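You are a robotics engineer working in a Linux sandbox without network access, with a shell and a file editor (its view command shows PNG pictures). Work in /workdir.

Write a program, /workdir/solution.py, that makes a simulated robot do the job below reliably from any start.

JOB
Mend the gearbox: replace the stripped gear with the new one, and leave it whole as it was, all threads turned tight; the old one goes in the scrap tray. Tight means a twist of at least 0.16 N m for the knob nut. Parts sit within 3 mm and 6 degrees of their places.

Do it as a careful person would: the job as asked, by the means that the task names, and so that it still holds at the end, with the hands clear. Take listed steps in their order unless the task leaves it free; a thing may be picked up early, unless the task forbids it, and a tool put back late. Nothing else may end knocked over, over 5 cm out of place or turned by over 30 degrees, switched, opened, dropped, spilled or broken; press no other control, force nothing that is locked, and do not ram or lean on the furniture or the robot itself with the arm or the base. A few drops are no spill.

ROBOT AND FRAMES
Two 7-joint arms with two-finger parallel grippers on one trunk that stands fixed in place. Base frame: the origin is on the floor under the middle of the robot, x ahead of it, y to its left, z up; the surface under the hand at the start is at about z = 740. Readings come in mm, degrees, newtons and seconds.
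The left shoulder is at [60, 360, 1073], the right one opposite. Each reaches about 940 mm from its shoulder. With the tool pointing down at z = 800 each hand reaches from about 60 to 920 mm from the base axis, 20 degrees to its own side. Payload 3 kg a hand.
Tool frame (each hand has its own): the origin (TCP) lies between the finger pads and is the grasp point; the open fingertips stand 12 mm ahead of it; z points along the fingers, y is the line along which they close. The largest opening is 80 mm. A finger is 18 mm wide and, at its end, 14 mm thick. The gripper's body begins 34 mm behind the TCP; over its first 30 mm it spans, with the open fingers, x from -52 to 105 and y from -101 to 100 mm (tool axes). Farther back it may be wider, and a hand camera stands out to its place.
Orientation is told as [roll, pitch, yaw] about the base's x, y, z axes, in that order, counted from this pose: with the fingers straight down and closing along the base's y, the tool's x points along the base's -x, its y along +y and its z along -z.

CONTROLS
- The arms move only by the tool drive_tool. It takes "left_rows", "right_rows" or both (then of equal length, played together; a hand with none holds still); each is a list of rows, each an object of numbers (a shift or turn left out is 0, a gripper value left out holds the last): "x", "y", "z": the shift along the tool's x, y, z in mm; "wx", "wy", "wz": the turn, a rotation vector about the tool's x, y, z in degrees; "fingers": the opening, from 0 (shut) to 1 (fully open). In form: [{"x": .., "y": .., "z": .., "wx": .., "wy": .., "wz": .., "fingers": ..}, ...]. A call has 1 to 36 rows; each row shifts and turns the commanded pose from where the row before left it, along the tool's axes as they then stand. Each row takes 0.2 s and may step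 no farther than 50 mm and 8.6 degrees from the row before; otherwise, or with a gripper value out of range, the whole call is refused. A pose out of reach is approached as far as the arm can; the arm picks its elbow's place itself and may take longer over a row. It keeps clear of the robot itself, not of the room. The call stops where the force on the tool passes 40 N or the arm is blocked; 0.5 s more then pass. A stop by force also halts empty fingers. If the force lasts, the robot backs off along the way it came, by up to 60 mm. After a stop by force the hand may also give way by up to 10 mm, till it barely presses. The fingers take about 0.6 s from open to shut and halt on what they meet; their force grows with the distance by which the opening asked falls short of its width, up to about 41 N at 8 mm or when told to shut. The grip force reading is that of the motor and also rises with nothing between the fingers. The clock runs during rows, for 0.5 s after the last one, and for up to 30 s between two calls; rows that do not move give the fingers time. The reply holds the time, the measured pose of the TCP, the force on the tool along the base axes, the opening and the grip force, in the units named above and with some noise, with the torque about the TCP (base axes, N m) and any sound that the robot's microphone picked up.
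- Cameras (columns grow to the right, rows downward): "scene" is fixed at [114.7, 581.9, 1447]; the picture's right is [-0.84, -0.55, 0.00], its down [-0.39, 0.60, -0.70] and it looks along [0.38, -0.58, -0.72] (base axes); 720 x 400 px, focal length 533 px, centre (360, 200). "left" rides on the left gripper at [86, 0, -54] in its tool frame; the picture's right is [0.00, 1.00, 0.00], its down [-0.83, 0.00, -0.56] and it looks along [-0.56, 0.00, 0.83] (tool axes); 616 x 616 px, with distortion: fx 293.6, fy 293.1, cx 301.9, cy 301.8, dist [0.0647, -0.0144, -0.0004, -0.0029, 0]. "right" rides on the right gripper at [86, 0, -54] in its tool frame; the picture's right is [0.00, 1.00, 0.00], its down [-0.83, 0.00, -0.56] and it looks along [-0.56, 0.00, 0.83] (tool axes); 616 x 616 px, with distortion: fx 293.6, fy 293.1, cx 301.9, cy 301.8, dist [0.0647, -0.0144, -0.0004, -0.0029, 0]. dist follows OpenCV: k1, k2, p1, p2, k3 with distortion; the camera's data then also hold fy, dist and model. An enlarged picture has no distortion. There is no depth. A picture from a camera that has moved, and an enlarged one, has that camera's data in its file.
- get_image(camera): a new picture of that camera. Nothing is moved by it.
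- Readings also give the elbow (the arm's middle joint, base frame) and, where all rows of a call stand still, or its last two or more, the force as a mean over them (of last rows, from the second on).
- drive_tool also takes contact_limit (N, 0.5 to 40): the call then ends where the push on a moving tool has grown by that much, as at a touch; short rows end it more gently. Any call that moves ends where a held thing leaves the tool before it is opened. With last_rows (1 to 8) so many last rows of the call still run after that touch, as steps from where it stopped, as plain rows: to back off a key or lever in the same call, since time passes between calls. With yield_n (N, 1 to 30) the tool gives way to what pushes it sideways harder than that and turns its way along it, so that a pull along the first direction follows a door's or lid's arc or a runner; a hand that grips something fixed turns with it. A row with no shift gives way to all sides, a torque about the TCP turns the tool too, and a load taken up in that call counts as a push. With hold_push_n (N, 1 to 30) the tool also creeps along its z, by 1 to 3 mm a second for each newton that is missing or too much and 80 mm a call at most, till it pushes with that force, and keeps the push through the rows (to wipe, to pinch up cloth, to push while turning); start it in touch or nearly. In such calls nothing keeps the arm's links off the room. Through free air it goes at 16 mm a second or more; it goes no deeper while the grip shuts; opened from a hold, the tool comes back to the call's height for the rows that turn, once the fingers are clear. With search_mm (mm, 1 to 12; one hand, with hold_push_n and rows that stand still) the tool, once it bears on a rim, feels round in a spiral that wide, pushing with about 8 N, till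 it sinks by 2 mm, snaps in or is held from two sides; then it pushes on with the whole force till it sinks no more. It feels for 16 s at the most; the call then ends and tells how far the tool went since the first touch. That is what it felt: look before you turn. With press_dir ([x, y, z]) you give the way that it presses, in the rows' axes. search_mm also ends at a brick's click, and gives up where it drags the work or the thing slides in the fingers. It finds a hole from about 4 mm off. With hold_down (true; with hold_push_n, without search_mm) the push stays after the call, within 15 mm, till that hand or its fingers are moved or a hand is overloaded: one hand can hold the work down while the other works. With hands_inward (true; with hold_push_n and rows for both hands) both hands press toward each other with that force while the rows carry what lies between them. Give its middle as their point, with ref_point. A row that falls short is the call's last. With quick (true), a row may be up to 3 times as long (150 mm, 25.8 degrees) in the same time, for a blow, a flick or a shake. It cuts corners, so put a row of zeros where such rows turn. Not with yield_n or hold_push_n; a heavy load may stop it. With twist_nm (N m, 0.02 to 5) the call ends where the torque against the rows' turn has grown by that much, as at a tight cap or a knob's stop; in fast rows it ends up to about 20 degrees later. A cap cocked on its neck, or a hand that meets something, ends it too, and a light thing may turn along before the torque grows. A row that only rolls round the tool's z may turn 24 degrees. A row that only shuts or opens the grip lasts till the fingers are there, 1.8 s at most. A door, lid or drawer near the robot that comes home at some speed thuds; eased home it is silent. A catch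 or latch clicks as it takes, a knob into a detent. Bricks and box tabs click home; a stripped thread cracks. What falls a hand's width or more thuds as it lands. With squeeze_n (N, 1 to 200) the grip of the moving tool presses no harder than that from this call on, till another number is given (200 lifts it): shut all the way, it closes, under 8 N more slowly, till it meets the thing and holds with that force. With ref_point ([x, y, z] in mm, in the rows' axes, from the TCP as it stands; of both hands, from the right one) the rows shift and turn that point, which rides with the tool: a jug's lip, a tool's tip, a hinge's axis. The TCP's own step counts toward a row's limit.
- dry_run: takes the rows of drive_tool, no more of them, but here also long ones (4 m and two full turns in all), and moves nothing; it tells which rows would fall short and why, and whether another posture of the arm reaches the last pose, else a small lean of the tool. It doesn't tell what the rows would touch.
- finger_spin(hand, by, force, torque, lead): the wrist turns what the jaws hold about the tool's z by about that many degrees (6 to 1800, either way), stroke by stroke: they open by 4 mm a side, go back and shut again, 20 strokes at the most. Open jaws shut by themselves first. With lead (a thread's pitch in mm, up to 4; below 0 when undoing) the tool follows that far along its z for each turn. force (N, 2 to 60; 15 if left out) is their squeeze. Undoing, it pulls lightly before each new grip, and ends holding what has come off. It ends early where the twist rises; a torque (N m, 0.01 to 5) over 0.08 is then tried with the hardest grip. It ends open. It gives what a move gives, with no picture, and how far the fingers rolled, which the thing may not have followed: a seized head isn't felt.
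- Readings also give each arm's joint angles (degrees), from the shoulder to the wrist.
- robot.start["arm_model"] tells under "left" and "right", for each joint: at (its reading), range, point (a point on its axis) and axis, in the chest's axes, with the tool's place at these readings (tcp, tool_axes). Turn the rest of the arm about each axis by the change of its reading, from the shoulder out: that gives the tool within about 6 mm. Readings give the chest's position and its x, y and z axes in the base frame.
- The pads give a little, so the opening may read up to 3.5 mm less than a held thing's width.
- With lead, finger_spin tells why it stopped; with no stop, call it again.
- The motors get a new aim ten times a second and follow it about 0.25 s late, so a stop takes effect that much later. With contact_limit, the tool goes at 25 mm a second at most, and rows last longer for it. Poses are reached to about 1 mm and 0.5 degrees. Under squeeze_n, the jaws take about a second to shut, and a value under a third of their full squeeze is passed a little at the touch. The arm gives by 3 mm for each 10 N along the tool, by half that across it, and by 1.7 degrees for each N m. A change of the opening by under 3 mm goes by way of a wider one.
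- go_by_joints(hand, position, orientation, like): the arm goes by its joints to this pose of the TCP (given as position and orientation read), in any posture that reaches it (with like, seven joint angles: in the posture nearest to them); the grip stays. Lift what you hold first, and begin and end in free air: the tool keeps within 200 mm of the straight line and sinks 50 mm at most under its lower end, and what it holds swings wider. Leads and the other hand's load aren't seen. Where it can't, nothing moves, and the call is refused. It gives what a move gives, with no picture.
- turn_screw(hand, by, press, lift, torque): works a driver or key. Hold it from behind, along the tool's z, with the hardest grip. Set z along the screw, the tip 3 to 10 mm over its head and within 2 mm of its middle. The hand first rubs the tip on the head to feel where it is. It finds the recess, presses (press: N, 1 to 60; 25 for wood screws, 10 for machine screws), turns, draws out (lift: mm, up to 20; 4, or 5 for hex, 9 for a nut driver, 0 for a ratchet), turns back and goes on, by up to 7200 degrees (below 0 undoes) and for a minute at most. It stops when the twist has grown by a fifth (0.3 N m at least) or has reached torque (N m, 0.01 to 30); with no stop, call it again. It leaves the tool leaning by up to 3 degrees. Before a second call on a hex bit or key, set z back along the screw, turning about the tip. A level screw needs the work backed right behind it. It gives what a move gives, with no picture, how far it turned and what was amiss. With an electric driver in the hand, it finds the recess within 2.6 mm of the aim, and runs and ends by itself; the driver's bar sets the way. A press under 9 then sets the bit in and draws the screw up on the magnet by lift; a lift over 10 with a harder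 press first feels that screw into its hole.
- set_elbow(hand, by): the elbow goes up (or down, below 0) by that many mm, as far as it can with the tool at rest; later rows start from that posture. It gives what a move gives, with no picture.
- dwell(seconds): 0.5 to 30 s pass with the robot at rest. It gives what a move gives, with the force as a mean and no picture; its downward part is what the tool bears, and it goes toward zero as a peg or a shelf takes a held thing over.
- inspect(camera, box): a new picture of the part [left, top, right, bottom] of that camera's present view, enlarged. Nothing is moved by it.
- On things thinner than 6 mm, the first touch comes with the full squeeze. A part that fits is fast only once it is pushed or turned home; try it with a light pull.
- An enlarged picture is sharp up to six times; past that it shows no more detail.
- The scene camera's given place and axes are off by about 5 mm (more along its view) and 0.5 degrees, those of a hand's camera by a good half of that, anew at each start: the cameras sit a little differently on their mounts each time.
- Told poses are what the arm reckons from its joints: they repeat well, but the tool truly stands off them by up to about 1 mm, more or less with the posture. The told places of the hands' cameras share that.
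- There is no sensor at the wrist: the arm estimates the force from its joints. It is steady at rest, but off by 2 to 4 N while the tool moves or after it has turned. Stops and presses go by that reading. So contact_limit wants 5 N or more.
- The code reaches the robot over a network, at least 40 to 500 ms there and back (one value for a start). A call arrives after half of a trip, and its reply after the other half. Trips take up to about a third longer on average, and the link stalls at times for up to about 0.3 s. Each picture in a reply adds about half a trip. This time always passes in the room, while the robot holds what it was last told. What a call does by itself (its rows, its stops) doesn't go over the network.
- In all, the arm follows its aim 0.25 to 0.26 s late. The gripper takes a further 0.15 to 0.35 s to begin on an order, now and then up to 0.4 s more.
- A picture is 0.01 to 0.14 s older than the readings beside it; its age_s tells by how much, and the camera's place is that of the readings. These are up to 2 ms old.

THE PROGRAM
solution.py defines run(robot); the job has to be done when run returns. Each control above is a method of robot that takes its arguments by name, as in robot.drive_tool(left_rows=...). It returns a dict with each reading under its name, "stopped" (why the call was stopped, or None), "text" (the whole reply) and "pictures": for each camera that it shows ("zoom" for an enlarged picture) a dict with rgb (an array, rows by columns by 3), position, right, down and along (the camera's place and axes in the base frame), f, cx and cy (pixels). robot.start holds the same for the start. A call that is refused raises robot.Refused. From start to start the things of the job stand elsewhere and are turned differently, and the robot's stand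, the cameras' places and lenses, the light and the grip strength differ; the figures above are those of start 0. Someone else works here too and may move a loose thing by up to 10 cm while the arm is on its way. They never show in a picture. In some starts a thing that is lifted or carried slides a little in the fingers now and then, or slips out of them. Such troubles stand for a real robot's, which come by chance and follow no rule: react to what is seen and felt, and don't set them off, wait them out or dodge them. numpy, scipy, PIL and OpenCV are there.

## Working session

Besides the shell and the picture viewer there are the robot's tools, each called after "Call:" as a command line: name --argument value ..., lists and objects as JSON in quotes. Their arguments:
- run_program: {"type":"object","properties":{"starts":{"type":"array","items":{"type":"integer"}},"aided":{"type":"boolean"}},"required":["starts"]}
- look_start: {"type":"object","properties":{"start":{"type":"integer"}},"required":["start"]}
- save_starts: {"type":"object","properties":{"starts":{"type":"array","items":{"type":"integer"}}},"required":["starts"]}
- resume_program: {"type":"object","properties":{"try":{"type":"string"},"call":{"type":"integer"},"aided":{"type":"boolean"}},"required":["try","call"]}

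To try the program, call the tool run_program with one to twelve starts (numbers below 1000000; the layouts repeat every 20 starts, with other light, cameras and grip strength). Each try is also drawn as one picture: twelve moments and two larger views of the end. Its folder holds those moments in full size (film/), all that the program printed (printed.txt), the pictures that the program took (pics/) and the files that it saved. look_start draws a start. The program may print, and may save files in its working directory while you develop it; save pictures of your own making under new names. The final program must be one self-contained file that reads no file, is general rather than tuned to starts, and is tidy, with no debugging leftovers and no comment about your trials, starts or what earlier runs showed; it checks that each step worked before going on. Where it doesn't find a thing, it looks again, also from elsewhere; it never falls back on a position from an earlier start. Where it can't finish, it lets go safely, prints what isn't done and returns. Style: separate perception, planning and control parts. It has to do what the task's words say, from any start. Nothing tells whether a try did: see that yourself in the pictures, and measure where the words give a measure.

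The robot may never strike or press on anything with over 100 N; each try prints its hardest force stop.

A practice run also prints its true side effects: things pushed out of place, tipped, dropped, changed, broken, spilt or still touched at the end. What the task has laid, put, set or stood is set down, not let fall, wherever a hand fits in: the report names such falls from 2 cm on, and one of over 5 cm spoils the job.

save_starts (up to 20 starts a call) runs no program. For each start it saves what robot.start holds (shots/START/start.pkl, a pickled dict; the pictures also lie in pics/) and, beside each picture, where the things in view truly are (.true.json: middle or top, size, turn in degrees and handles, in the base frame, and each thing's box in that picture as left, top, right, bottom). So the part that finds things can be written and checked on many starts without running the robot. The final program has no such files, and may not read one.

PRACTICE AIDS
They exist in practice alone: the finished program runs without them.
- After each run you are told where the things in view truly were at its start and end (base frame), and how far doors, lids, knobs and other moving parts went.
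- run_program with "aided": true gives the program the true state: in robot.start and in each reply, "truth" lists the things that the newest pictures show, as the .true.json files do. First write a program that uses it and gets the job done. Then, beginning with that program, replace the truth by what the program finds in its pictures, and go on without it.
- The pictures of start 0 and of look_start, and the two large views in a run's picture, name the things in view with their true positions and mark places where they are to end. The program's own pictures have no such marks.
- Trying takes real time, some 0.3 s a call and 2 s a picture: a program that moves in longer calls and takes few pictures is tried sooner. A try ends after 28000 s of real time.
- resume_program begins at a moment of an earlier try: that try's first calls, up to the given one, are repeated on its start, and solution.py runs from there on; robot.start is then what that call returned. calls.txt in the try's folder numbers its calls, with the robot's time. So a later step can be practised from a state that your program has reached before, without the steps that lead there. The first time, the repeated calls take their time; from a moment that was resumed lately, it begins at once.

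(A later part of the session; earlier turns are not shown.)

```bash
cd /workdir && cat src/00_head.py src/50_plan.py src/60_arm.py
```

```text
"""Mend the gearbox: change the stripped gear for the new one and close it again.

The left arm does the work. It finds the things with its hand camera, takes off the knob
nuts, the cover and the orange gear, lays the stripped gear in the scrap tray, fits the new
gear and builds the rest up again.

The file runs from the bottom layer up: geometry, the kit's shapes, perception, planning,
control, and the job's steps.
"""

from copy import copy
from dataclasses import dataclass

import cv2
import numpy as np
from numpy.linalg import inv, norm
from scipy import ndimage
from scipy.optimize import least_squares
from scipy.spatial import cKDTree
from scipy.spatial.transform import Rotation


class Trouble(Exception):
    """A step did not work, and the job cannot go on."""


class Mishap(Exception):
    """A part has slipped or is not where it should be; its step can be tried again."""


# ======================================================================================
# Planning: where the hand has room
# ======================================================================================

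SHOULDER = np.array([60.0, 360.0])
WRIST = (0.0, 0.0, -250.0)    # in tool axes
EASY_REACH = (360.0, 760.0)   # of the wrist from the shoulder, seen from above
AMPLE_ROOM = 9.0
TRAVEL_ROOM = 12.0
HAND_TURNS = span(120, 15)
HAND_LEANS = (0, 4, -4, 8, -8, 14, -14, 20, -20)
STEEP_LEANS = np.arange(-32.0, 57.0, 4.0)


def gap_to(boxes, points):
    """The least distance between some boxes and some points."""
    gaps = [norm(np.maximum(np.maximum(low - points, points - high), 0), axis=1) for low, high in boxes]
    return np.min(gaps, initial=100.0)


def lowest_point(boxes, tool):
    return min(apply(tool, grid(*box.T))[:, 2].min() for box in boxes)


def way_into_reach(tool):
    """The least shift that brings a pose within easy reach."""
    offset = apply(tool, WRIST)[:2] - SHOULDER
    return np.append(unit(offset) * np.clip(norm(offset), *EASY_REACH) - offset, 0.0)


def overbend(tool):
    """By how much the fingers point farther outward than the forearm, which would flip the wrist."""
    offset = apply(tool, WRIST)[:2] - SHOULDER
    forearm_slant = max(norm(offset) - 310, 0) / 9
    return max(heading((-tool[2, 2], tool[:2, 2] @ unit(offset))) - forearm_slant, 0)


def strain(tool):
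    """What a pose costs in twist and bend of the wrist and stretch of the arm, weighed as mm of room."""
    twist = abs(hand_yaw(tool) - EASY_YAW)
    stretch = norm(way_into_reach(tool))
    return twist / 90 + max(twist - 110, 0) / 5 + stretch / 8 + max(stretch - 35, 0) / 3 + overbend(tool)


def wiggle(tool, pivot, radius, depth):
    """Poses that stir and twist a part of this radius a little, while they press it down by depth."""
    path = []
    for share in np.linspace(0, 1, 17)[1:]:
        angle, size = 4 * np.pi * share, min(4 * share, 0.75, 4 - 4 * share)
        twisted = turned(tool, turn(z=np.degrees(1.1 / radius) * np.sin(angle / 2)), pivot)
        path.append(shifted(twisted, (size * np.cos(angle), size * np.sin(angle), -depth * min(2 * share, 1))))
    return path


def whole_teeth(kind, angles):
    """The nearest angles by which a toothed part can be turned and still mesh as before."""
    for teeth in filter(None, (kind.pinion_teeth, kind.teeth)):
        angles = angles - wrap(angles, 360 / teeth)
    return angles


def working_opening(kind):
    return kind.grip_width + 18


def girth_opening(kind):
    return 2 * kind.shape.half[1] + 16


class Bench:
    """What is known of the things on the table, and the plans that follow from it."""

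    def __init__(self):
        self.housing = Thing("gearbox", HOUSING)
        self.nuts = [Thing("knob nut", NUT, seat) for seat in NUT_SEATS]
        self.cover = Thing("cover", COVER, COVER_SEAT)
        self.orange_gear = Thing("orange gear", ORANGE_GEAR, ORANGE_SEAT)
        self.old_gear = Thing("stripped gear", OLD_GEAR, MIDDLE_SEAT)
        self.new_gear = Thing("new gear", NEW_GEAR, MIDDLE_SEAT)
        self.blue_gear = Thing("blue gear", BLUE_GEAR)
        self.tray = Thing("scrap tray", TRAY)
        self.rails = Thing("cover rest", RAILS)
        self.things = [self.housing, *self.nuts, self.cover, self.orange_gear, self.old_gear,
                       self.new_gear, self.blue_gear, self.tray, self.rails]
        self.leaflet = np.empty((0, 3))
        self.bare = None          # a map of how far each cell lies inside the bare board
        self.mesh = {}            # for each seat, the yaw at which a part was first taken from it
        self.bumps = []           # tool poses on the way to which the hand has met something

    @property
    def gearbox(self):
        return self.housing.pose

    @property
    def level(self):
        """The height of the board."""
        return self.gearbox[2, 3]

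    def note_gearbox(self, gearbox):
        """Enters the gearbox, still whole, at this pose."""
        self.housing.pose = gearbox
        self.blue_gear.pose = gearbox @ BLUE_GEAR_PLACE
        for thing in (*self.nuts, self.cover, self.orange_gear, self.old_gear):
            thing.pose = thing.seat.pose(gearbox)

    def note_leaflet(self, foot):
        points = grid([-3.0], span(400, 8), np.arange(0, LEAFLET_HEIGHT, 6))
        points[:, 0] += LEAFLET_LEAN * points[:, 2]
        self.leaflet = apply(foot, points)

    def note_mesh(self, thing):
        if self.is_seated(thing):
            self.mesh.setdefault(thing.seat, yaw_of(thing.pose))

    def others(self, *without):
        return [thing for thing in self.things if thing not in without and thing.pose is not None]

    def is_seated(self, thing):
        seat = thing.seat.pose(self.gearbox)
        return (flat_distance(thing.pose, seat) < 3.5 and abs(thing.pose[2, 3] - seat[2, 3]) < 2.0
                and tilt_of(thing.pose) < 4.0)

    def is_on_stud(self, thing):
        """Whether a thing is a nut that may be in its thread, and not just perched askew on the stud's end."""
        seat = thing.seat.pose(self.gearbox)
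        return (thing.kind is NUT and flat_distance(thing.pose, seat) < 5
                and (tilt_of(thing.pose) < 2.5 or thing.pose[2, 3] - seat[2, 3] < THREAD_LENGTH - 1))

    def stands_on_board(self, kind, frame):
        return abs(frame[2, 3] - self.level) < 3.5 * kind.detail

    def is_in_tray(self, thing):
        skin = apply(inv(self.tray.pose) @ thing.pose, thing.kind.shape.skin)
        return bool((np.abs(skin[:, :2]) < TRAY.shape.half).all()) and skin[:, 2].min() < TRAY_FLOOR + 6

    def board_points(self):
        return grid(MAP_X[::2], MAP_Y[::2], [self.level])[self.bare[::2, ::2].ravel() > 0]

    def is_far_from_board(self, point):
        return norm(self.board_points()[:, :2] - point[:2], axis=1).min() > 60

    def obstacles(self, without):
        return np.vstack([self.leaflet] + [apply(thing.pose, thing.kind.shape.skin)
                                           for thing in self.others(without)])

    @staticmethod
    def _near(points, tool):
        """The points within the hand's sweep, in tool axes."""
        return apply(inv(tool), points[norm(points[:, :2] - tool[:2, 3], axis=1) < 170])

    def _roomiest(self, options, points, opening, floor=-np.inf):
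        """Of options (cost, tool pose), the pose with most room among the points for its cost, or None."""
        fingers = finger_boxes(opening)
        best, best_merit = None, -np.inf
        for cost, tool in sorted(options, key=lambda option: option[0]):
            if AMPLE_ROOM - cost <= best_merit:
                break
            room = min(8 * (lowest_point(fingers, tool) - floor), lowest_point(BODY_BOXES, tool) - self.level)
            if room > 1:
                near = self._near(points, tool)
                room = min(room, 4 * gap_to(fingers, near), gap_to(BODY_BOXES, near), AMPLE_ROOM)
                room -= 3 * sum(distance(tool, bump) + norm(turn_between(tool, bump)) < 20 for bump in self.bumps)
            if room > 1 and room - cost > best_merit:
                best, best_merit = tool, room - cost
        return best

    def _best_grasp(self, options, thing, points, opening):
        """The roomiest way to take a thing; for one that has fallen off the board, that is in the way too."""
        floor = min(self.level, apply(thing.pose, thing.kind.shape.skin)[:, 2].min() + 1)
        if floor < self.level - BOARD_THICKNESS / 2:
            points = np.vstack([points, self.board_points()])
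        return self._roomiest(options, points, opening, floor)

    def grasp(self, thing):
        """The tool's pose for taking a thing by its top, as it is held for the work; or None."""
        kind = thing.kind
        if tilt_of(thing.pose) > 50:
            return None
        base = pose(thing.pose[:3, 3]) if tilt_of(thing.pose) < 3 else unspun(thing.pose)
        if kind.teeth:
            stances = grid(EASY_YAW + HAND_TURNS, HAND_LEANS)
        else:
            stances = grid(yaw_of(inv(base) @ thing.pose) + np.array([0, 180]), [0])
        options = []
        for rank, height in enumerate(kind.grip_heights):
            for yaw, lean in stances:
                hand = hand_pose((0, 0, 0), yaw, lean)
                tool = base @ shifted(hand, UP * (height - lowest_point(finger_boxes(0), hand)))
                options.append((strain(tool) + 0.8 * abs(lean) ** 0.5 + 1.5 * rank, tool))
        return self._best_grasp(options, thing, self.obstacles(thing), working_opening(kind))

    def girth_grasp(self, thing):
        """The tool's pose for taking a toppled or hemmed-in part across its width; or None.

        The hand leans so that, by leaning the other way, it can set the part down more upright.
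        """
        shape = thing.kind.shape
        square_to = thing.pose[:3, 2 if thing.kind.teeth else 0]
        uprights = np.array([hand_pose((0, 0, 0), 0.0, lean)[2, :3] for lean in STEEP_LEANS[2:-2]])
        options = []
        for yaw, lean in grid(EASY_YAW + span(150, 10), STEEP_LEANS):
            hand = hand_pose(apply(thing.pose, shape.middle), yaw, lean)
            skew = hand[:3, 1] @ square_to
            if abs(skew) < 0.45:
                hand = turned(hand, swing(hand[:3, 1], hand[:3, 1] - skew * square_to))
                tilt_left = np.degrees(np.arccos(min(max(uprights @ hand[:3, :3].T @ thing.pose[:3, 2]), 1.0)))
                farthest_back = FINGER_REACH - 3.5 + abs(hand[:3, 2] @ thing.pose[:3, 2]) * shape.thickness / 2
                options += [(strain(hand) + tilt_left / 2.5 + abs(lean) / 30 + back / 3, hand @ pose((0, 0, -back)))
                            for back in np.linspace(0, farthest_back, 8)]
        return self._best_grasp(options, thing, self.obstacles(None), girth_opening(thing.kind))

    def _ways_out(self, thing):
        """Shifts that slide a part over the board without running it into anything, the most freeing first."""
        outline = apply(thing.pose, thing.kind.shape.skin)
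        taken, board = (cKDTree(points[:, :2]) for points in (self.obstacles(thing), self.board_points()))
        before = np.minimum(taken.query(outline[:, :2])[0], 50)
        ways = []
        for direction in circle(1.0, corners=24) @ self.gearbox[:3, :2].T:
            for length in np.arange(5.0, 2 * thing.kind.shape.radius + 20, 5.0):
                moved = (outline + length * direction)[:, :2]
                gaps = np.minimum(taken.query(moved)[0], 50)
                if (gaps < 3).sum() > (before < 3).sum() or board.query(moved.mean(0))[0] > 30:
                    break
                ways.append((gaps.mean() - before.mean() - length / 100, length * direction))
        return [shift for gain, shift in sorted(ways, key=lambda way: -way[0]) if gain > 0]

    def dragging(self, thing):
        """For a part that the fingers cannot get round: a pose for the shut fingers, and a shift that frees it.

        They stand on top of a round part, and hook into the cover's middle window with one edge.
        """
        skin, middle = (apply(thing.pose, points) for points in (thing.kind.shape.skin, thing.kind.shape.middle))
        if thing.kind.teeth:
            middle[2] = skin[norm(skin[:, :2] - middle[:2], axis=1) < 10, 2].max() - 1
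            stances = grid(EASY_YAW + HAND_TURNS, span(24, 8))
        else:
            middle[2] = max(middle[2], self.level + 2)
            stances = grid(yaw_of(thing.pose) + np.array([-90, 90]), [-40, -32, -24, -16, 16, 24, 32, 40])
        options = []
        for yaw, lean in stances:
            tool = hand_pose(middle, yaw, lean) @ pose((8 * np.sign(lean), 0, -FINGER_REACH))
            options.append((strain(tool) + abs(lean) / 8, tool))
        points = self.obstacles(thing)
        for shift in self._ways_out(thing)[:40:2]:
            passed = np.vstack([points - share * shift for share in np.linspace(0, 1, int(norm(shift) / 12) + 2)])
            tool = self._roomiest(options, passed, 0.0)
            if tool is not None:
                return tool, shift
        raise Trouble(f"the hand has no room to take the {thing.name}")

    def placing(self, thing, grip, places):
        """The tool's pose that puts a thing, held at grip, at the best of some (cost, pose); or None."""
        options = []
        for cost, place in places:
            tool = place @ inv(grip)
            twists = whole_teeth(thing.kind, EASY_YAW + HAND_TURNS - hand_yaw(tool)) if thing.kind.teeth else [0.0]
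            tools = [turned(tool, turn(z=twist), place[:3, 3]) for twist in twists]
            options += [(cost + strain(each), each) for each in tools]
        return self._roomiest(options, self.obstacles(thing), working_opening(thing.kind))

    def righting(self, thing, grip):
        """The tool's pose that sets a part, however it is held, on the board as upright as can be."""
        options = []
        places = self.board_places(thing)[:24]
        for yaw, lean in grid(EASY_YAW + span(90, 30), STEEP_LEANS):
            hand = hand_pose((0, 0, 0), yaw, lean)
            held = apply(hand @ grip, thing.kind.shape.skin)
            lowest = min(held[:, 2].min(), lowest_point(finger_boxes(0), hand) - 1.5)
            tools = [(cost, shifted(hand, place[:3, 3] - UP * lowest)) for cost, place in places]
            options += [(cost + strain(tool) + tilt_of(hand @ grip) / 2.5, tool) for cost, tool in tools]
        return self._roomiest(options, self.obstacles(thing), girth_opening(thing.kind))

    def board_places(self, thing):
        """Free places on the board for a part, as (cost, pose), the nearest to its seat first."""
        home = thing.seat.pose(self.gearbox)
        taken = cKDTree(self.obstacles(thing)[:, :2])
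        places = []
        for spot in grid(span(330, 15), span(180, 15), [0.0]):
            place = self.gearbox @ pose(spot)
            outline = apply(place, thing.kind.shape.skin[::4])
            if self.bare[map_cells(outline)].min() > 14:
                elbow_room = taken.query(outline[:, :2])[0].min()
                if elbow_room > 20:
                    way = flat_distance(place, home) + 1.3 * abs(spot[1])
                    places.append((way / 80 + max(45 - elbow_room, 0) / 10, place))
        return sorted(places, key=lambda entry: entry[0])[:150]

    def parking_places(self, thing):
        """Free places for a part, as (cost, pose); the cover has its rails."""
        places = self.board_places(thing)
        if thing is self.cover and self.rails.pose is not None:
            for spot in grid(span(27, 9), span(10, 5), [RAILS.shape.height]):
                rest = self.rails.pose @ pose(spot)
                if self._is_free(thing.kind.shape, rest, thing):
                    places += [(norm(spot[:2] / [30, 10]) - 5, place) for place in spun(rest, 360, 2)]
        return places

    def _is_free(self, shape, place, thing):
        box = np.array([[*-shape.half, 0], [*shape.half, shape.height]])
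        return all(gap_to([box], apply(inv(place) @ other.pose, other.kind.shape.skin)) > 5
                   for other in self.others(thing, self.rails))

    def tray_places(self):
        return [(norm(spot[:2]) / 25, self.tray.pose @ pose(spot))
                for spot in grid(span(30, 10), span(14, 7), [TRAY_FLOOR])]

    def travel_height(self, start, end, opening, load, grip):
        """The lowest height at which the hand and its load pass freely from one pose to another."""
        boxes = [*BODY_BOXES, *finger_boxes(opening)]
        if load is not None:
            held = apply(grip, load.kind.shape.skin)
            boxes.append(np.array([held.min(0), held.max(0)]))
        points = self.obstacles(load)
        path = [start, *poses_between(start, end, 15.0, 8.0)]
        height = max(start[2, 3], end[2, 3])
        for tool in path:
            while gap_to(boxes, self._near(points, at_height(tool, height))) < TRAVEL_ROOM:
                height += 4
        return height

    def calibration_poses(self):
        """Poses that show the knob nuts from well-spread directions."""
        stances = (((0, 30, 140), 90, 0), ((-45, 0, 150), 0, 24), ((-45, 0, 140), 0, 0),
                   ((-70, 0, 150), 0, -22), ((0, -30, 140), -90, 0))
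        return [self.gearbox @ hand_pose(*stance) for stance in stances]

    def lookout(self, point, height=250.0):
        """A pose within easy reach from which the camera looks down on a point's surroundings."""
        tool = hand_pose((*point[:2], self.level + height), EASY_YAW) @ pose((0.4 * height - 65, 0, 0))
        return shifted(tool, way_into_reach(tool))

    def lookouts_round(self, point, height):
        """Three poses from which the camera sees a point's surroundings from different sides."""
        middle = self.lookout(point, height)
        ring = [shifted(middle, (x, y, 0)) for y, x in circle(0.36 * height, corners=3)]
        inward = max(map(way_into_reach, ring), key=norm)
        ring = [shifted(tool, 0.75 * inward) for tool in ring]
        while min(gap_to(BODY_BOXES, self._near(self.leaflet, tool)) for tool in ring) < 2 * TRAVEL_ROOM:
            ring = [shifted(tool, (-10, 0, 0)) for tool in ring]
        return ring

    def districts(self):
        """Points that, with their surroundings, make up the board."""
        return [self.gearbox[:3, 3] + (0, offset, 0) for offset in (-200, 20, 240)]

    def pin_viewpoints(self, place):
        """Two poses that show a pin in the gearbox from either side."""
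        above = hand_pose((*place[:2], self.level + 112), EASY_YAW)
        return [above @ pose((-30, side, 0)) for side in (-40, 40)]


# ======================================================================================
# Control: one arm and its fingers
# ======================================================================================

ROWS_PER_CALL = 36
ROW_TWIST = 8.0               # degrees a row may turn; a pure roll may go faster
ROW_ROLL = 23.8
FULL_SQUEEZE = 200            # lifts any limit that was set before


class Arm:
    def __init__(self, robot, side):
        self.robot, self.side = robot, side
        self.held_width = None
        self.fell_short = False
        self._read(robot.start)

    def _read(self, reply):
        tilt = Rotation.from_euler("xyz", reply[f"{self.side}_orientation"], degrees=True).as_matrix()
        self.pose = turned(hand_pose(reply[f"{self.side}_position"], 0.0), tilt)
        self.opening = reply[f"{self.side}_gripper_width"]
        self.joints = reply[f"{self.side}_joint angles"]
        self.torque = reply[f"{self.side}_ft_torque"][2]
        if self.held_width and (self.opening < 0.6 * self.held_width or "left the tool" in str(reply["stopped"])):
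            self.held_width = None
            raise Mishap("it slipped out of the fingers")

    def _drive(self, rows, **limits):
        """Plays the rows, and tells whether they ran to their end."""
        for first in range(0, len(rows), ROWS_PER_CALL):
            reply = self.robot.drive_tool(**{f"{self.side}_rows": rows[first:first + ROWS_PER_CALL]}, **limits)
            self._read(reply)
            if reply["stopped"]:
                return False
        return True

    def _rows(self, path):
        rows = []
        for start, end in zip([self.pose, *path], path):
            step = [*apply(inv(start), end[:3, 3]), *turn_between(start, end)]
            rows.append(dict(zip(("x", "y", "z", "wx", "wy", "wz"), map(float, step))))
        return rows

    @staticmethod
    def _fingers(opening):
        return {"fingers": float(opening / FULL_OPENING)}

    def follow(self, path, rests=0, **limits):
        """Goes through the poses, and tells whether it got through without a stop."""
        return self._drive(self._rows(path) + [{"z": 0.0}] * rests, **limits)

    def go(self, target, opening=None):
        """Goes straight to a pose through free air."""
        for attempt in range(4):
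            if opening is None and distance(self.pose, target) < 2 and norm(turn_between(self.pose, target)) < 1:
                return
            rows = self._rows(poses_between(self.pose, target, 28 if self.held_width else 42, ROW_TWIST))
            if opening is not None:
                rows[0].update(self._fingers(opening))
                opening = None
            unhindered = self._drive(rows + [{"z": 0.0}], **({"contact_limit": 12} if attempt else {}))
        if distance(self.pose, target) > 6 or norm(turn_between(self.pose, target)) > 6:
            if unhindered:
                self.fell_short = True
                raise Mishap(f"the {self.side} arm did not reach")
            raise Trouble(f"something is in the way of the {self.side} hand")

    @property
    def is_contorted(self):
        """Whether the upper arm or the forearm has wound itself up, which leads to the joints' ends."""
        return self.fell_short or abs(self.joints[2]) > 65 or abs(self.joints[4]) > 110

    def unwind(self, height):
        """Takes the hand up into free air, and from there by the joints into a plain posture."""
        x, y = unit(self.pose[:2, 3] - SHOULDER)
        aloft = turned(at_height(self.pose, height), swing(self.pose[:3, 2], np.array([x, y, -1.5])))
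        self.follow(poses_between(self.pose, aloft, 28, ROW_TWIST))
        if self.pose[2, 3] < height - 150:
            raise Trouble(f"the {self.side} arm cannot get up")
        self.fell_short = False
        position = np.append(SHOULDER + np.mean(EASY_REACH) * np.array([x, y]), height)
        like = np.array([-heading((x, y)), 0, 0, 115, 0, 65, -45])
        try:
            self._read(self.robot.go_by_joints(hand=self.side, position=position.tolist(),
                                               orientation=[0.0, 0.0, EASY_YAW], like=like.tolist()))
        except self.robot.Refused:
            self.go(hand_pose(position, EASY_YAW))

    def feel_to(self, target, step, force):
        """Goes slowly to a pose, and tells whether it got there without meeting anything."""
        return self.follow(poses_between(self.pose, target, step, 4.0), contact_limit=force)

    def settle(self, target, tolerance=0.35):
        """Takes out the last fraction of a millimetre."""
        for _ in range(4):
            if flat_distance(self.pose, target) < tolerance and distance(self.pose, target) < 2 * tolerance:
                return
            self.follow(poses_between(self.pose, target, 4.0, 2.0))

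    def _set_fingers(self, opening):
        """Fingers that scrape on something are halted; they get a little more room and try again."""
        for _ in range(3):
            if self._drive([self._fingers(opening)], squeeze_n=FULL_SQUEEZE):
                return
            self.follow([shifted(self.pose, 0.8 * UP)])
        raise Trouble("the fingers are blocked")

    def close(self):
        self._set_fingers(0)
        self.held_width = self.opening if self.opening > 3 else None

    def open(self, opening):
        self.held_width = None
        self._set_fingers(opening)

    def roll(self, degrees, opening, sink=0.0, pace=ROW_ROLL, start=None, **limits):
        """From a pose near by, sets the fingers and rolls the wrist, clockwise as seen from above."""
        count = int(abs(degrees) / pace) + 1
        rows = [] if start is None else self._rows(poses_between(self.pose, start, 4.0, ROW_TWIST))
        rows += [self._fingers(opening)] + [{"wz": degrees / count, "z": sink / count}] * count
        return self._drive(rows, **limits)

    def measure_twist(self, degrees, squeeze, opening):
        """Grips, rolls a little and lets go; returns the twist that was let go, free of drift."""
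        self.roll(degrees, 0, pace=5.0, squeeze_n=squeeze)
        loaded = self.torque
        self.open(opening)
        return loaded - self.torque
```

```bash
cd /workdir && cat src/10_geometry.py src/20_kit.py
```

```text
# ======================================================================================
# Geometry: poses are 4 x 4 matrices, lengths in mm, angles in degrees
# ======================================================================================

UP = np.array([0.0, 0.0, 1.0])
EASY_YAW = -90.0              # the hand's yaw in the middle of the wrist's range


def unit(vector):
    return vector / (norm(vector) + 1e-12)


def pose(position=(0, 0, 0), rotation=None):
    result = np.eye(4)
    result[:3, 3] = position
    if rotation is not None:
        result[:3, :3] = rotation
    return result


def turn(x=0.0, y=0.0, z=0.0):
    """The rotation matrix of a rotation vector."""
    return Rotation.from_rotvec([x, y, z], degrees=True).as_matrix()


def swing(start, end):
    """The least rotation that turns one direction into another."""
    hinge = np.cross(start, end)
    return turn(*unit(hinge) * np.degrees(np.arctan2(norm(hinge), start @ end)))


def turn_between(start, end):
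    """The rotation vector that leads from one pose to another, in the first one's axes."""
    return Rotation.from_matrix(start[:3, :3].T @ end[:3, :3]).as_rotvec(degrees=True)


def level_pose(position, yaw=0.0):
    return pose(position, turn(z=yaw))


def hand_pose(position, yaw, lean=0.0):
    """The fingers point down; a positive lean raises the camera's side of the hand."""
    return pose(position, turn(z=yaw) @ turn(y=lean) @ np.diag([-1.0, 1.0, -1.0]))


def shifted(frame, shift):
    return pose(frame[:3, 3] + shift, frame[:3, :3])


def at_height(frame, height):
    return shifted(frame, UP * (height - frame[2, 3]))


def turned(frame, rotation, pivot=None):
    """The pose after a rotation, given in base axes, about a pivot (by default its origin)."""
    pivot = frame[:3, 3] if pivot is None else pivot
    return pose(pivot + rotation @ (frame[:3, 3] - pivot), rotation @ frame[:3, :3])


def apply(frame, points):
    return np.asarray(points, float) @ frame[:3, :3].T + frame[:3, 3]


def wrap(angle, period=360.0):
    return (angle + period / 2) % period - period / 2


def heading(vector):
    return np.degrees(np.arctan2(vector[1], vector[0]))


def yaw_of(frame):
    return heading(frame[:, 0])


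def hand_yaw(frame):
    """The hand's yaw, counted so that the wrist never has to pass its stop."""
    return EASY_YAW + wrap(np.degrees(np.arctan2(-frame[0, 1], frame[1, 1])) - EASY_YAW)


def tilt_of(frame):
    return np.degrees(np.arccos(np.clip(frame[2, 2], -1, 1)))


def unspun(frame):
    """The pose with the same origin and z axis that is not turned about that axis."""
    return pose(frame[:3, 3], swing(UP, frame[:3, 2]))


def distance(a, b):
    return norm(a[:3, 3] - b[:3, 3])


def flat_distance(a, b):
    return norm(a[:2, 3] - b[:2, 3])


def poses_between(start, end, step, twist):
    """Hand poses on a straight way to end, no farther apart than step (mm) and twist (degrees)."""
    yaws = hand_yaw(start), hand_yaw(end)
    first, last = turned(start, turn(z=-yaws[0])), turned(end, turn(z=-yaws[1]))
    lean = turn_between(first, last)
    count = int(max(distance(start, end) / step, (abs(yaws[1] - yaws[0]) + norm(lean)) / twist)) + 1
    return [pose(start[:3, 3] + share * (end[:3, 3] - start[:3, 3]),
                 turn(z=yaws[0] + share * (yaws[1] - yaws[0])) @ first[:3, :3] @ turn(*share * lean))
            for share in np.arange(1, count + 1) / count]


def grid(*axes):
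    return np.stack(np.meshgrid(*axes, indexing="ij"), -1).reshape(-1, len(axes))


def span(reach, step):
    count = int(round(reach / step))
    return np.arange(-count, count + 1) * step


def circle(radius, x=0.0, corners=48):
    angles = np.linspace(0, 2 * np.pi, corners, endpoint=False)
    return np.stack([x + radius * np.cos(angles), radius * np.sin(angles)], -1)


def toothed(teeth, tip, root, tip_share, foot_share):
    """A toothed outline; the shares are a tooth's widths as parts of the pitch."""
    steps = np.array([-foot_share, -tip_share, tip_share, foot_share]) / 2
    angles = (np.arange(teeth)[:, None] + steps).ravel() * 2 * np.pi / teeth
    radii = np.tile([root, tip, tip, root], teeth)
    return np.stack([radii * np.cos(angles), radii * np.sin(angles)], -1)


def rounded_box(length, width, radius, x=0.0):
    arcs = []
    for quarter, (sx, sy) in enumerate([(1, 1), (-1, 1), (-1, -1), (1, -1)]):
        angles = (quarter + np.linspace(0, 1, 6)) * np.pi / 2
        middle = [x + sx * (length / 2 - radius), sy * (width / 2 - radius)]
        arcs.append(middle + radius * np.stack([np.cos(angles), np.sin(angles)], -1))
    return np.vstack(arcs)


class Shape:
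    """A rigid part as a stack of prisms, (bottom, top, outline, holes...) each, the widest first.

    Its rims, and the flanks of its smooth barrels (bottom, top, radius), are sampled as the
    edges that a picture of it should show, and its skin as the points to keep clear of.
    """

    def __init__(self, prisms, spacing, barrels=()):
        self.height = max(prism[1] for prism in prisms)
        self.middle = UP * np.mean(prisms[0][:2])
        self.thickness = prisms[0][1] - prisms[0][0]
        self.half = np.abs(np.vstack([prism[2] for prism in prisms])).max(0)
        self.radius = self.half.max()
        self.cell = spacing / 6
        self.slices = []
        rims, walls = [], []
        for bottom, top, outline, *holes in prisms:
            self.slices.append((bottom, top, self._footprint(outline, holes)))
            walls += [self._rim(outline, z, 0, 6.0)[0] for z in np.arange(bottom + 7, top - 2, 7)]
            for loop in [outline] + [hole[::-1] for hole in holes]:
                rims += [self._rim(loop, bottom, -1, spacing), self._rim(loop, top, 1, spacing)]
        points, tangents, outward = (np.vstack(column) for column in zip(*rims))
        probes = points + 2 * self.cell * outward
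        sideways = points + 2 * self.cell * outward * [1, 1, -1]
        lengthways = points + 2 * self.cell * outward * [-1, -1, 1]
        real = ~self.contains(probes) & (self.contains(sideways) == self.contains(lengthways))
        self.points, self.tangents, self.probes = points[real], tangents[real], probes[real]
        self.flanks = np.vstack([np.empty((0, 2))] + [grid([-radius, radius], np.arange(bottom + 0.5, top, spacing))
                                                      for bottom, top, radius in barrels])
        tops = grid(span(self.half[0], 4), span(self.half[1], 4), [prism[1] for prism in prisms])
        self.faces = tops[self.contains(tops)]
        self.skin = np.vstack([self.points[::int(np.ceil(2 / spacing))], self.faces, *walls])

    def _cells(self, xy):
        return np.round((xy + self.half + 1) / self.cell).astype(np.int32)

    def _footprint(self, outline, holes):
        columns, rows = self._cells(self.half + 1) + 1
        mask = np.zeros((rows, columns), np.uint8)
        cv2.fillPoly(mask, [self._cells(outline)], 1)
        for hole in holes:
            cv2.fillPoly(mask, [self._cells(hole)], 0)
        return mask.astype(bool)

    @staticmethod
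    def _rim(loop, z, facing, spacing):
        sides = np.roll(loop, -1, 0) - loop
        lengths = norm(sides, axis=1)
        starts = np.cumsum(lengths) - lengths
        count = max(int(lengths.sum() / spacing), 32)
        marks = (np.arange(count) + 0.5) * lengths.sum() / count
        side = np.searchsorted(starts, marks) - 1
        along = sides[side] / lengths[side, None]
        xy = loop[side] + along * (marks - starts[side])[:, None]
        ones = np.ones(count)
        return (np.column_stack([xy, z * ones]), np.column_stack([along, 0 * ones]),
                np.column_stack([along[:, 1], -along[:, 0], facing * ones]))

    def edges(self, eye):
        """Points on the edges, the edges' directions there, and points just outside of them."""
        plane = np.array([unit(np.cross(UP, eye)), UP])
        beside = self.flanks + np.sign(self.flanks) * [3 * self.cell, 0]
        return (np.vstack([self.points, self.flanks @ plane]),
                np.vstack([self.tangents, np.tile(UP, (len(self.flanks), 1))]),
                np.vstack([self.probes, beside @ plane]))

    def contains(self, points):
        cells = self._cells(np.clip(points[..., :2], -self.half - 1, self.half + 1))
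        inside = np.zeros(points.shape[:-1], bool)
        for bottom, top, mask in self.slices:
            inside |= (mask[cells[..., 1], cells[..., 0]]
                       & (points[..., 2] >= bottom) & (points[..., 2] <= top))
        return inside

    def shades(self, points):
        """Which points lie under or over the part."""
        return np.any([self.contains(points * [1, 1, 0] + top * UP) for _, top, _ in self.slices], 0)

    def hides(self, points, eye):
        """Which of the points (own frame) the part hides from an eye."""
        rays = eye - points
        rays /= norm(rays, axis=1, keepdims=True)
        steps = np.geomspace(2 * self.cell, 70, 48)
        return self.contains(points[:, None] + rays[:, None] * steps[:, None]).any(1)


# ======================================================================================
# The kit and the hand: shapes, colours, and how the parts go together
# ======================================================================================

@dataclass(frozen=True)
class Colour:
    hue: float
    spread: float
    saturation: tuple
    darkest: float

    def covers(self, hsv):
        hue, saturation, value = np.moveaxis(hsv, -1, 0)
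        tinted = (np.abs(wrap(hue - self.hue)) <= self.spread) | (saturation < 0.15)
        return (tinted & (saturation >= self.saturation[0]) & (saturation <= self.saturation[1])
                & (value >= self.darkest))


RED = Colour(357, 14, (0.55, 1.0), 0.10)
ORANGE = Colour(21, 10, (0.65, 1.0), 0.15)
TAN = Colour(47, 9, (0.30, 0.70), 0.20)
YELLOW = Colour(50, 10, (0.50, 1.0), 0.15)
GREEN = Colour(125, 45, (0.30, 1.0), 0.08)
BLUE = Colour(228, 15, (0.65, 1.0), 0.10)
WHITE = Colour(45, 90, (0.0, 0.30), 0.45)
GREY = Colour(0, 180, (0.0, 0.30), 0.0)
BOARD_BLUE = Colour(208, 25, (0.18, 0.60), 0.22)
BOARD_RGB = np.array([105.0, 135.0, 160.0])     # pictures are balanced so that the board has this


@dataclass(frozen=True, eq=False)
class Kind:
    """What a sort of thing looks like, and where the fingers hold it."""

    shape: Shape
    colour: Colour
    detail: float                 # the size of its finest features
    teeth: int = 0                # of a round thing's outline
    pinion_teeth: int = 0
    good_score: float = 0.5       # a fit of its edges is believed from this score on
    grip_width: float = 0.0
    grip_heights: tuple = ()      # of the fingertips over its foot, the best first
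    blank: Shape = None           # its shape without the fine features


def wheel(teeth):
    """The outline of a gear of module 1."""
    return toothed(teeth, teeth / 2 + 1, teeth / 2 - 0.9, 0.25, 0.65)


def blank(*barrels):
    """A round part before its teeth are cut."""
    return Shape([(bottom, top, circle(radius), BORE) for bottom, top, radius in barrels], 2.0, barrels)


def pin(collar, radius, length, chamfer):
    """A shaft or stud with a chamfered tip; its origin is on the collar that a part rests on."""
    return Shape([(-60, 0, circle(collar)), (0, length - chamfer, circle(radius)), (0, length, circle(radius - 1))],
                 0.35, [(0, length - chamfer, radius)])


BORE = circle(2.75)
GEAR_SHAPE = Shape([(0, 8, wheel(44), BORE), (8, 19, wheel(14), BORE)], 0.5)
GEAR_BLANK = blank((0, 8, 22.3), (8, 19, 7.3))
COVER_PLATE = [(0, 5, rounded_box(184, 36, 6), circle(3.4, -80), circle(3.4, 80), circle(7, 36),
                rounded_box(27, 19, 4, -48.5), rounded_box(36, 19, 4, 2))]

NEW_GEAR = Kind(GEAR_SHAPE, WHITE, 0.6, teeth=44, pinion_teeth=14,
                grip_width=14, grip_heights=(9.6, 12), blank=GEAR_BLANK)
OLD_GEAR = Kind(GEAR_SHAPE, TAN, 0.6, teeth=44, pinion_teeth=14, good_score=0.33,
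                grip_width=14, grip_heights=(9.6, 12), blank=GEAR_BLANK)
ORANGE_GEAR = Kind(Shape([(0, 8, wheel(48), BORE), (8, 24, circle(6.05), BORE)], 0.5, [(8, 24, 6.05)]),
                   ORANGE, 0.6, teeth=48,
                   grip_width=12, grip_heights=(10, 15), blank=blank((0, 8, 24.3), (8, 24, 6.05)))
NUT = Kind(Shape([(3.95, 16, toothed(12, 13, 11.8, 0.22, 0.63), circle(3.15)),
                  (0, 3.95, circle(6.5), circle(3.15))], 0.4),
           GREEN, 0.6, teeth=12,
           grip_width=24.5, grip_heights=(2.3, 7), blank=blank((3.95, 16, 12.6), (0, 3.95, 6.5)))
COVER = Kind(Shape(COVER_PLATE, 1.0), RED, 1.2, good_score=0.58,
             grip_width=35, grip_heights=(-4, 1.2), blank=Shape(COVER_PLATE, 4.0))
BLUE_GEAR = Kind(Shape([(0, 8, circle(21)), (8, 20, circle(8))], 1.0), BLUE, 1.0)
TRAY = Kind(Shape([(0, 4, rounded_box(130, 100, 8)),
                   (4, 26, rounded_box(130, 100, 8), rounded_box(124, 94, 6))], 2.0), YELLOW, 1.5,
            good_score=0.35)
RAILS = Kind(Shape([(0, 12, rounded_box(8, 48, 0.5, x)) for x in (-55, 55)], 1.0), WHITE, 1.2,
             good_score=0.62)
HOUSING = Kind(Shape([(0, 12, rounded_box(200, 72, 1)), (0, 26, rounded_box(184, 58, 2)),
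                      (26, 42, circle(8, -50)), (26, 60, circle(2.5, 5)), (26, 66.4, circle(2.5, 36)),
                      *[(26, top, circle(radius, x)) for x in (-80, 80) for top, radius in ((61, 7), (73, 3))]],
                     2.0), GREY, 2.0)


@dataclass(frozen=True, eq=False)
class Seat:
    """A part's place in the gearbox, whose x axis runs along it from the middle of its foot."""

    pin: Shape
    places: tuple                 # of the pins that the part slides over, along x
    height: float

    def pose(self, gearbox):
        return gearbox @ pose((np.mean(self.places), 0, self.height))


MIDDLE_SEAT = Seat(pin(4.55, 2.5, 20, 1), (5,), 40)
ORANGE_SEAT = Seat(pin(4.55, 2.5, 16.4, 1), (36,), 50)
COVER_SEAT = Seat(pin(7, 3, 11.7, 1.4), (-80, 80), 61)
NUT_SEATS = [Seat(pin(3, 3, 6.7, 1.4), (x,), 66) for x in (-80, 80)]
BLUE_GEAR_PLACE = pose((-24, 0, 30))

THREAD_PITCH = 1.0
THREAD_LENGTH = 6.0
TRAY_FLOOR = 4.0
BOARD_THICKNESS = 10.0
TABLE_HEIGHT = 740.0          # roughly, as the job's description gives it
LEAFLET_LEAN = 0.34           # how far it leans back for each mm of height
LEAFLET_HEIGHT = 270.0


@dataclass(eq=False)
class Thing:
    name: str
    kind: Kind
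    seat: Seat = None
    pose: np.ndarray = None       # where it was last seen or left
    astray: bool = False          # it may not be there any more


FINGER_REACH = 13.5           # the fingertips touch what lies this far beyond the TCP
FULL_OPENING = 80.0
PALM_BOX = np.array([[-24.0, -101, -100], [24, 101, -35]])
BODY_BOXES = np.array([       # lowest and highest corner in tool axes
    [[-17, -101, -100], [17, 101, -34]],        # palm
    [[-21, -75, -100], [21, 75, -34]],
    [[-28, -60, -100], [30, 60, -41]],          # the palm's waist
    [[-52, -32, -100], [-20, 32, -45]],         # motor housing
    [[-40, -46, -100], [-20, 46, -45]],
    [[30, -27, -100], [62, 27, -62]],           # camera bracket
    [[62, -27, -100], [112, 27, -48]],          # camera
    [[-55, -55, -260], [55, 55, -100]],         # wrist
], float)


def finger_boxes(opening):
    """Boxes round the fingers, which flare outward."""
    boxes = []
    for half_width, inner, outer, back, front in ((9.5, 0, 14.5, -12, FINGER_REACH), (10.5, 3, 28, -36, -10)):
        box = np.array([[-half_width, opening / 2 + inner, back], [half_width, opening / 2 + outer, front]])
        boxes += [box, np.sort(box * [1, -1, 1], axis=0)]
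    return boxes
```

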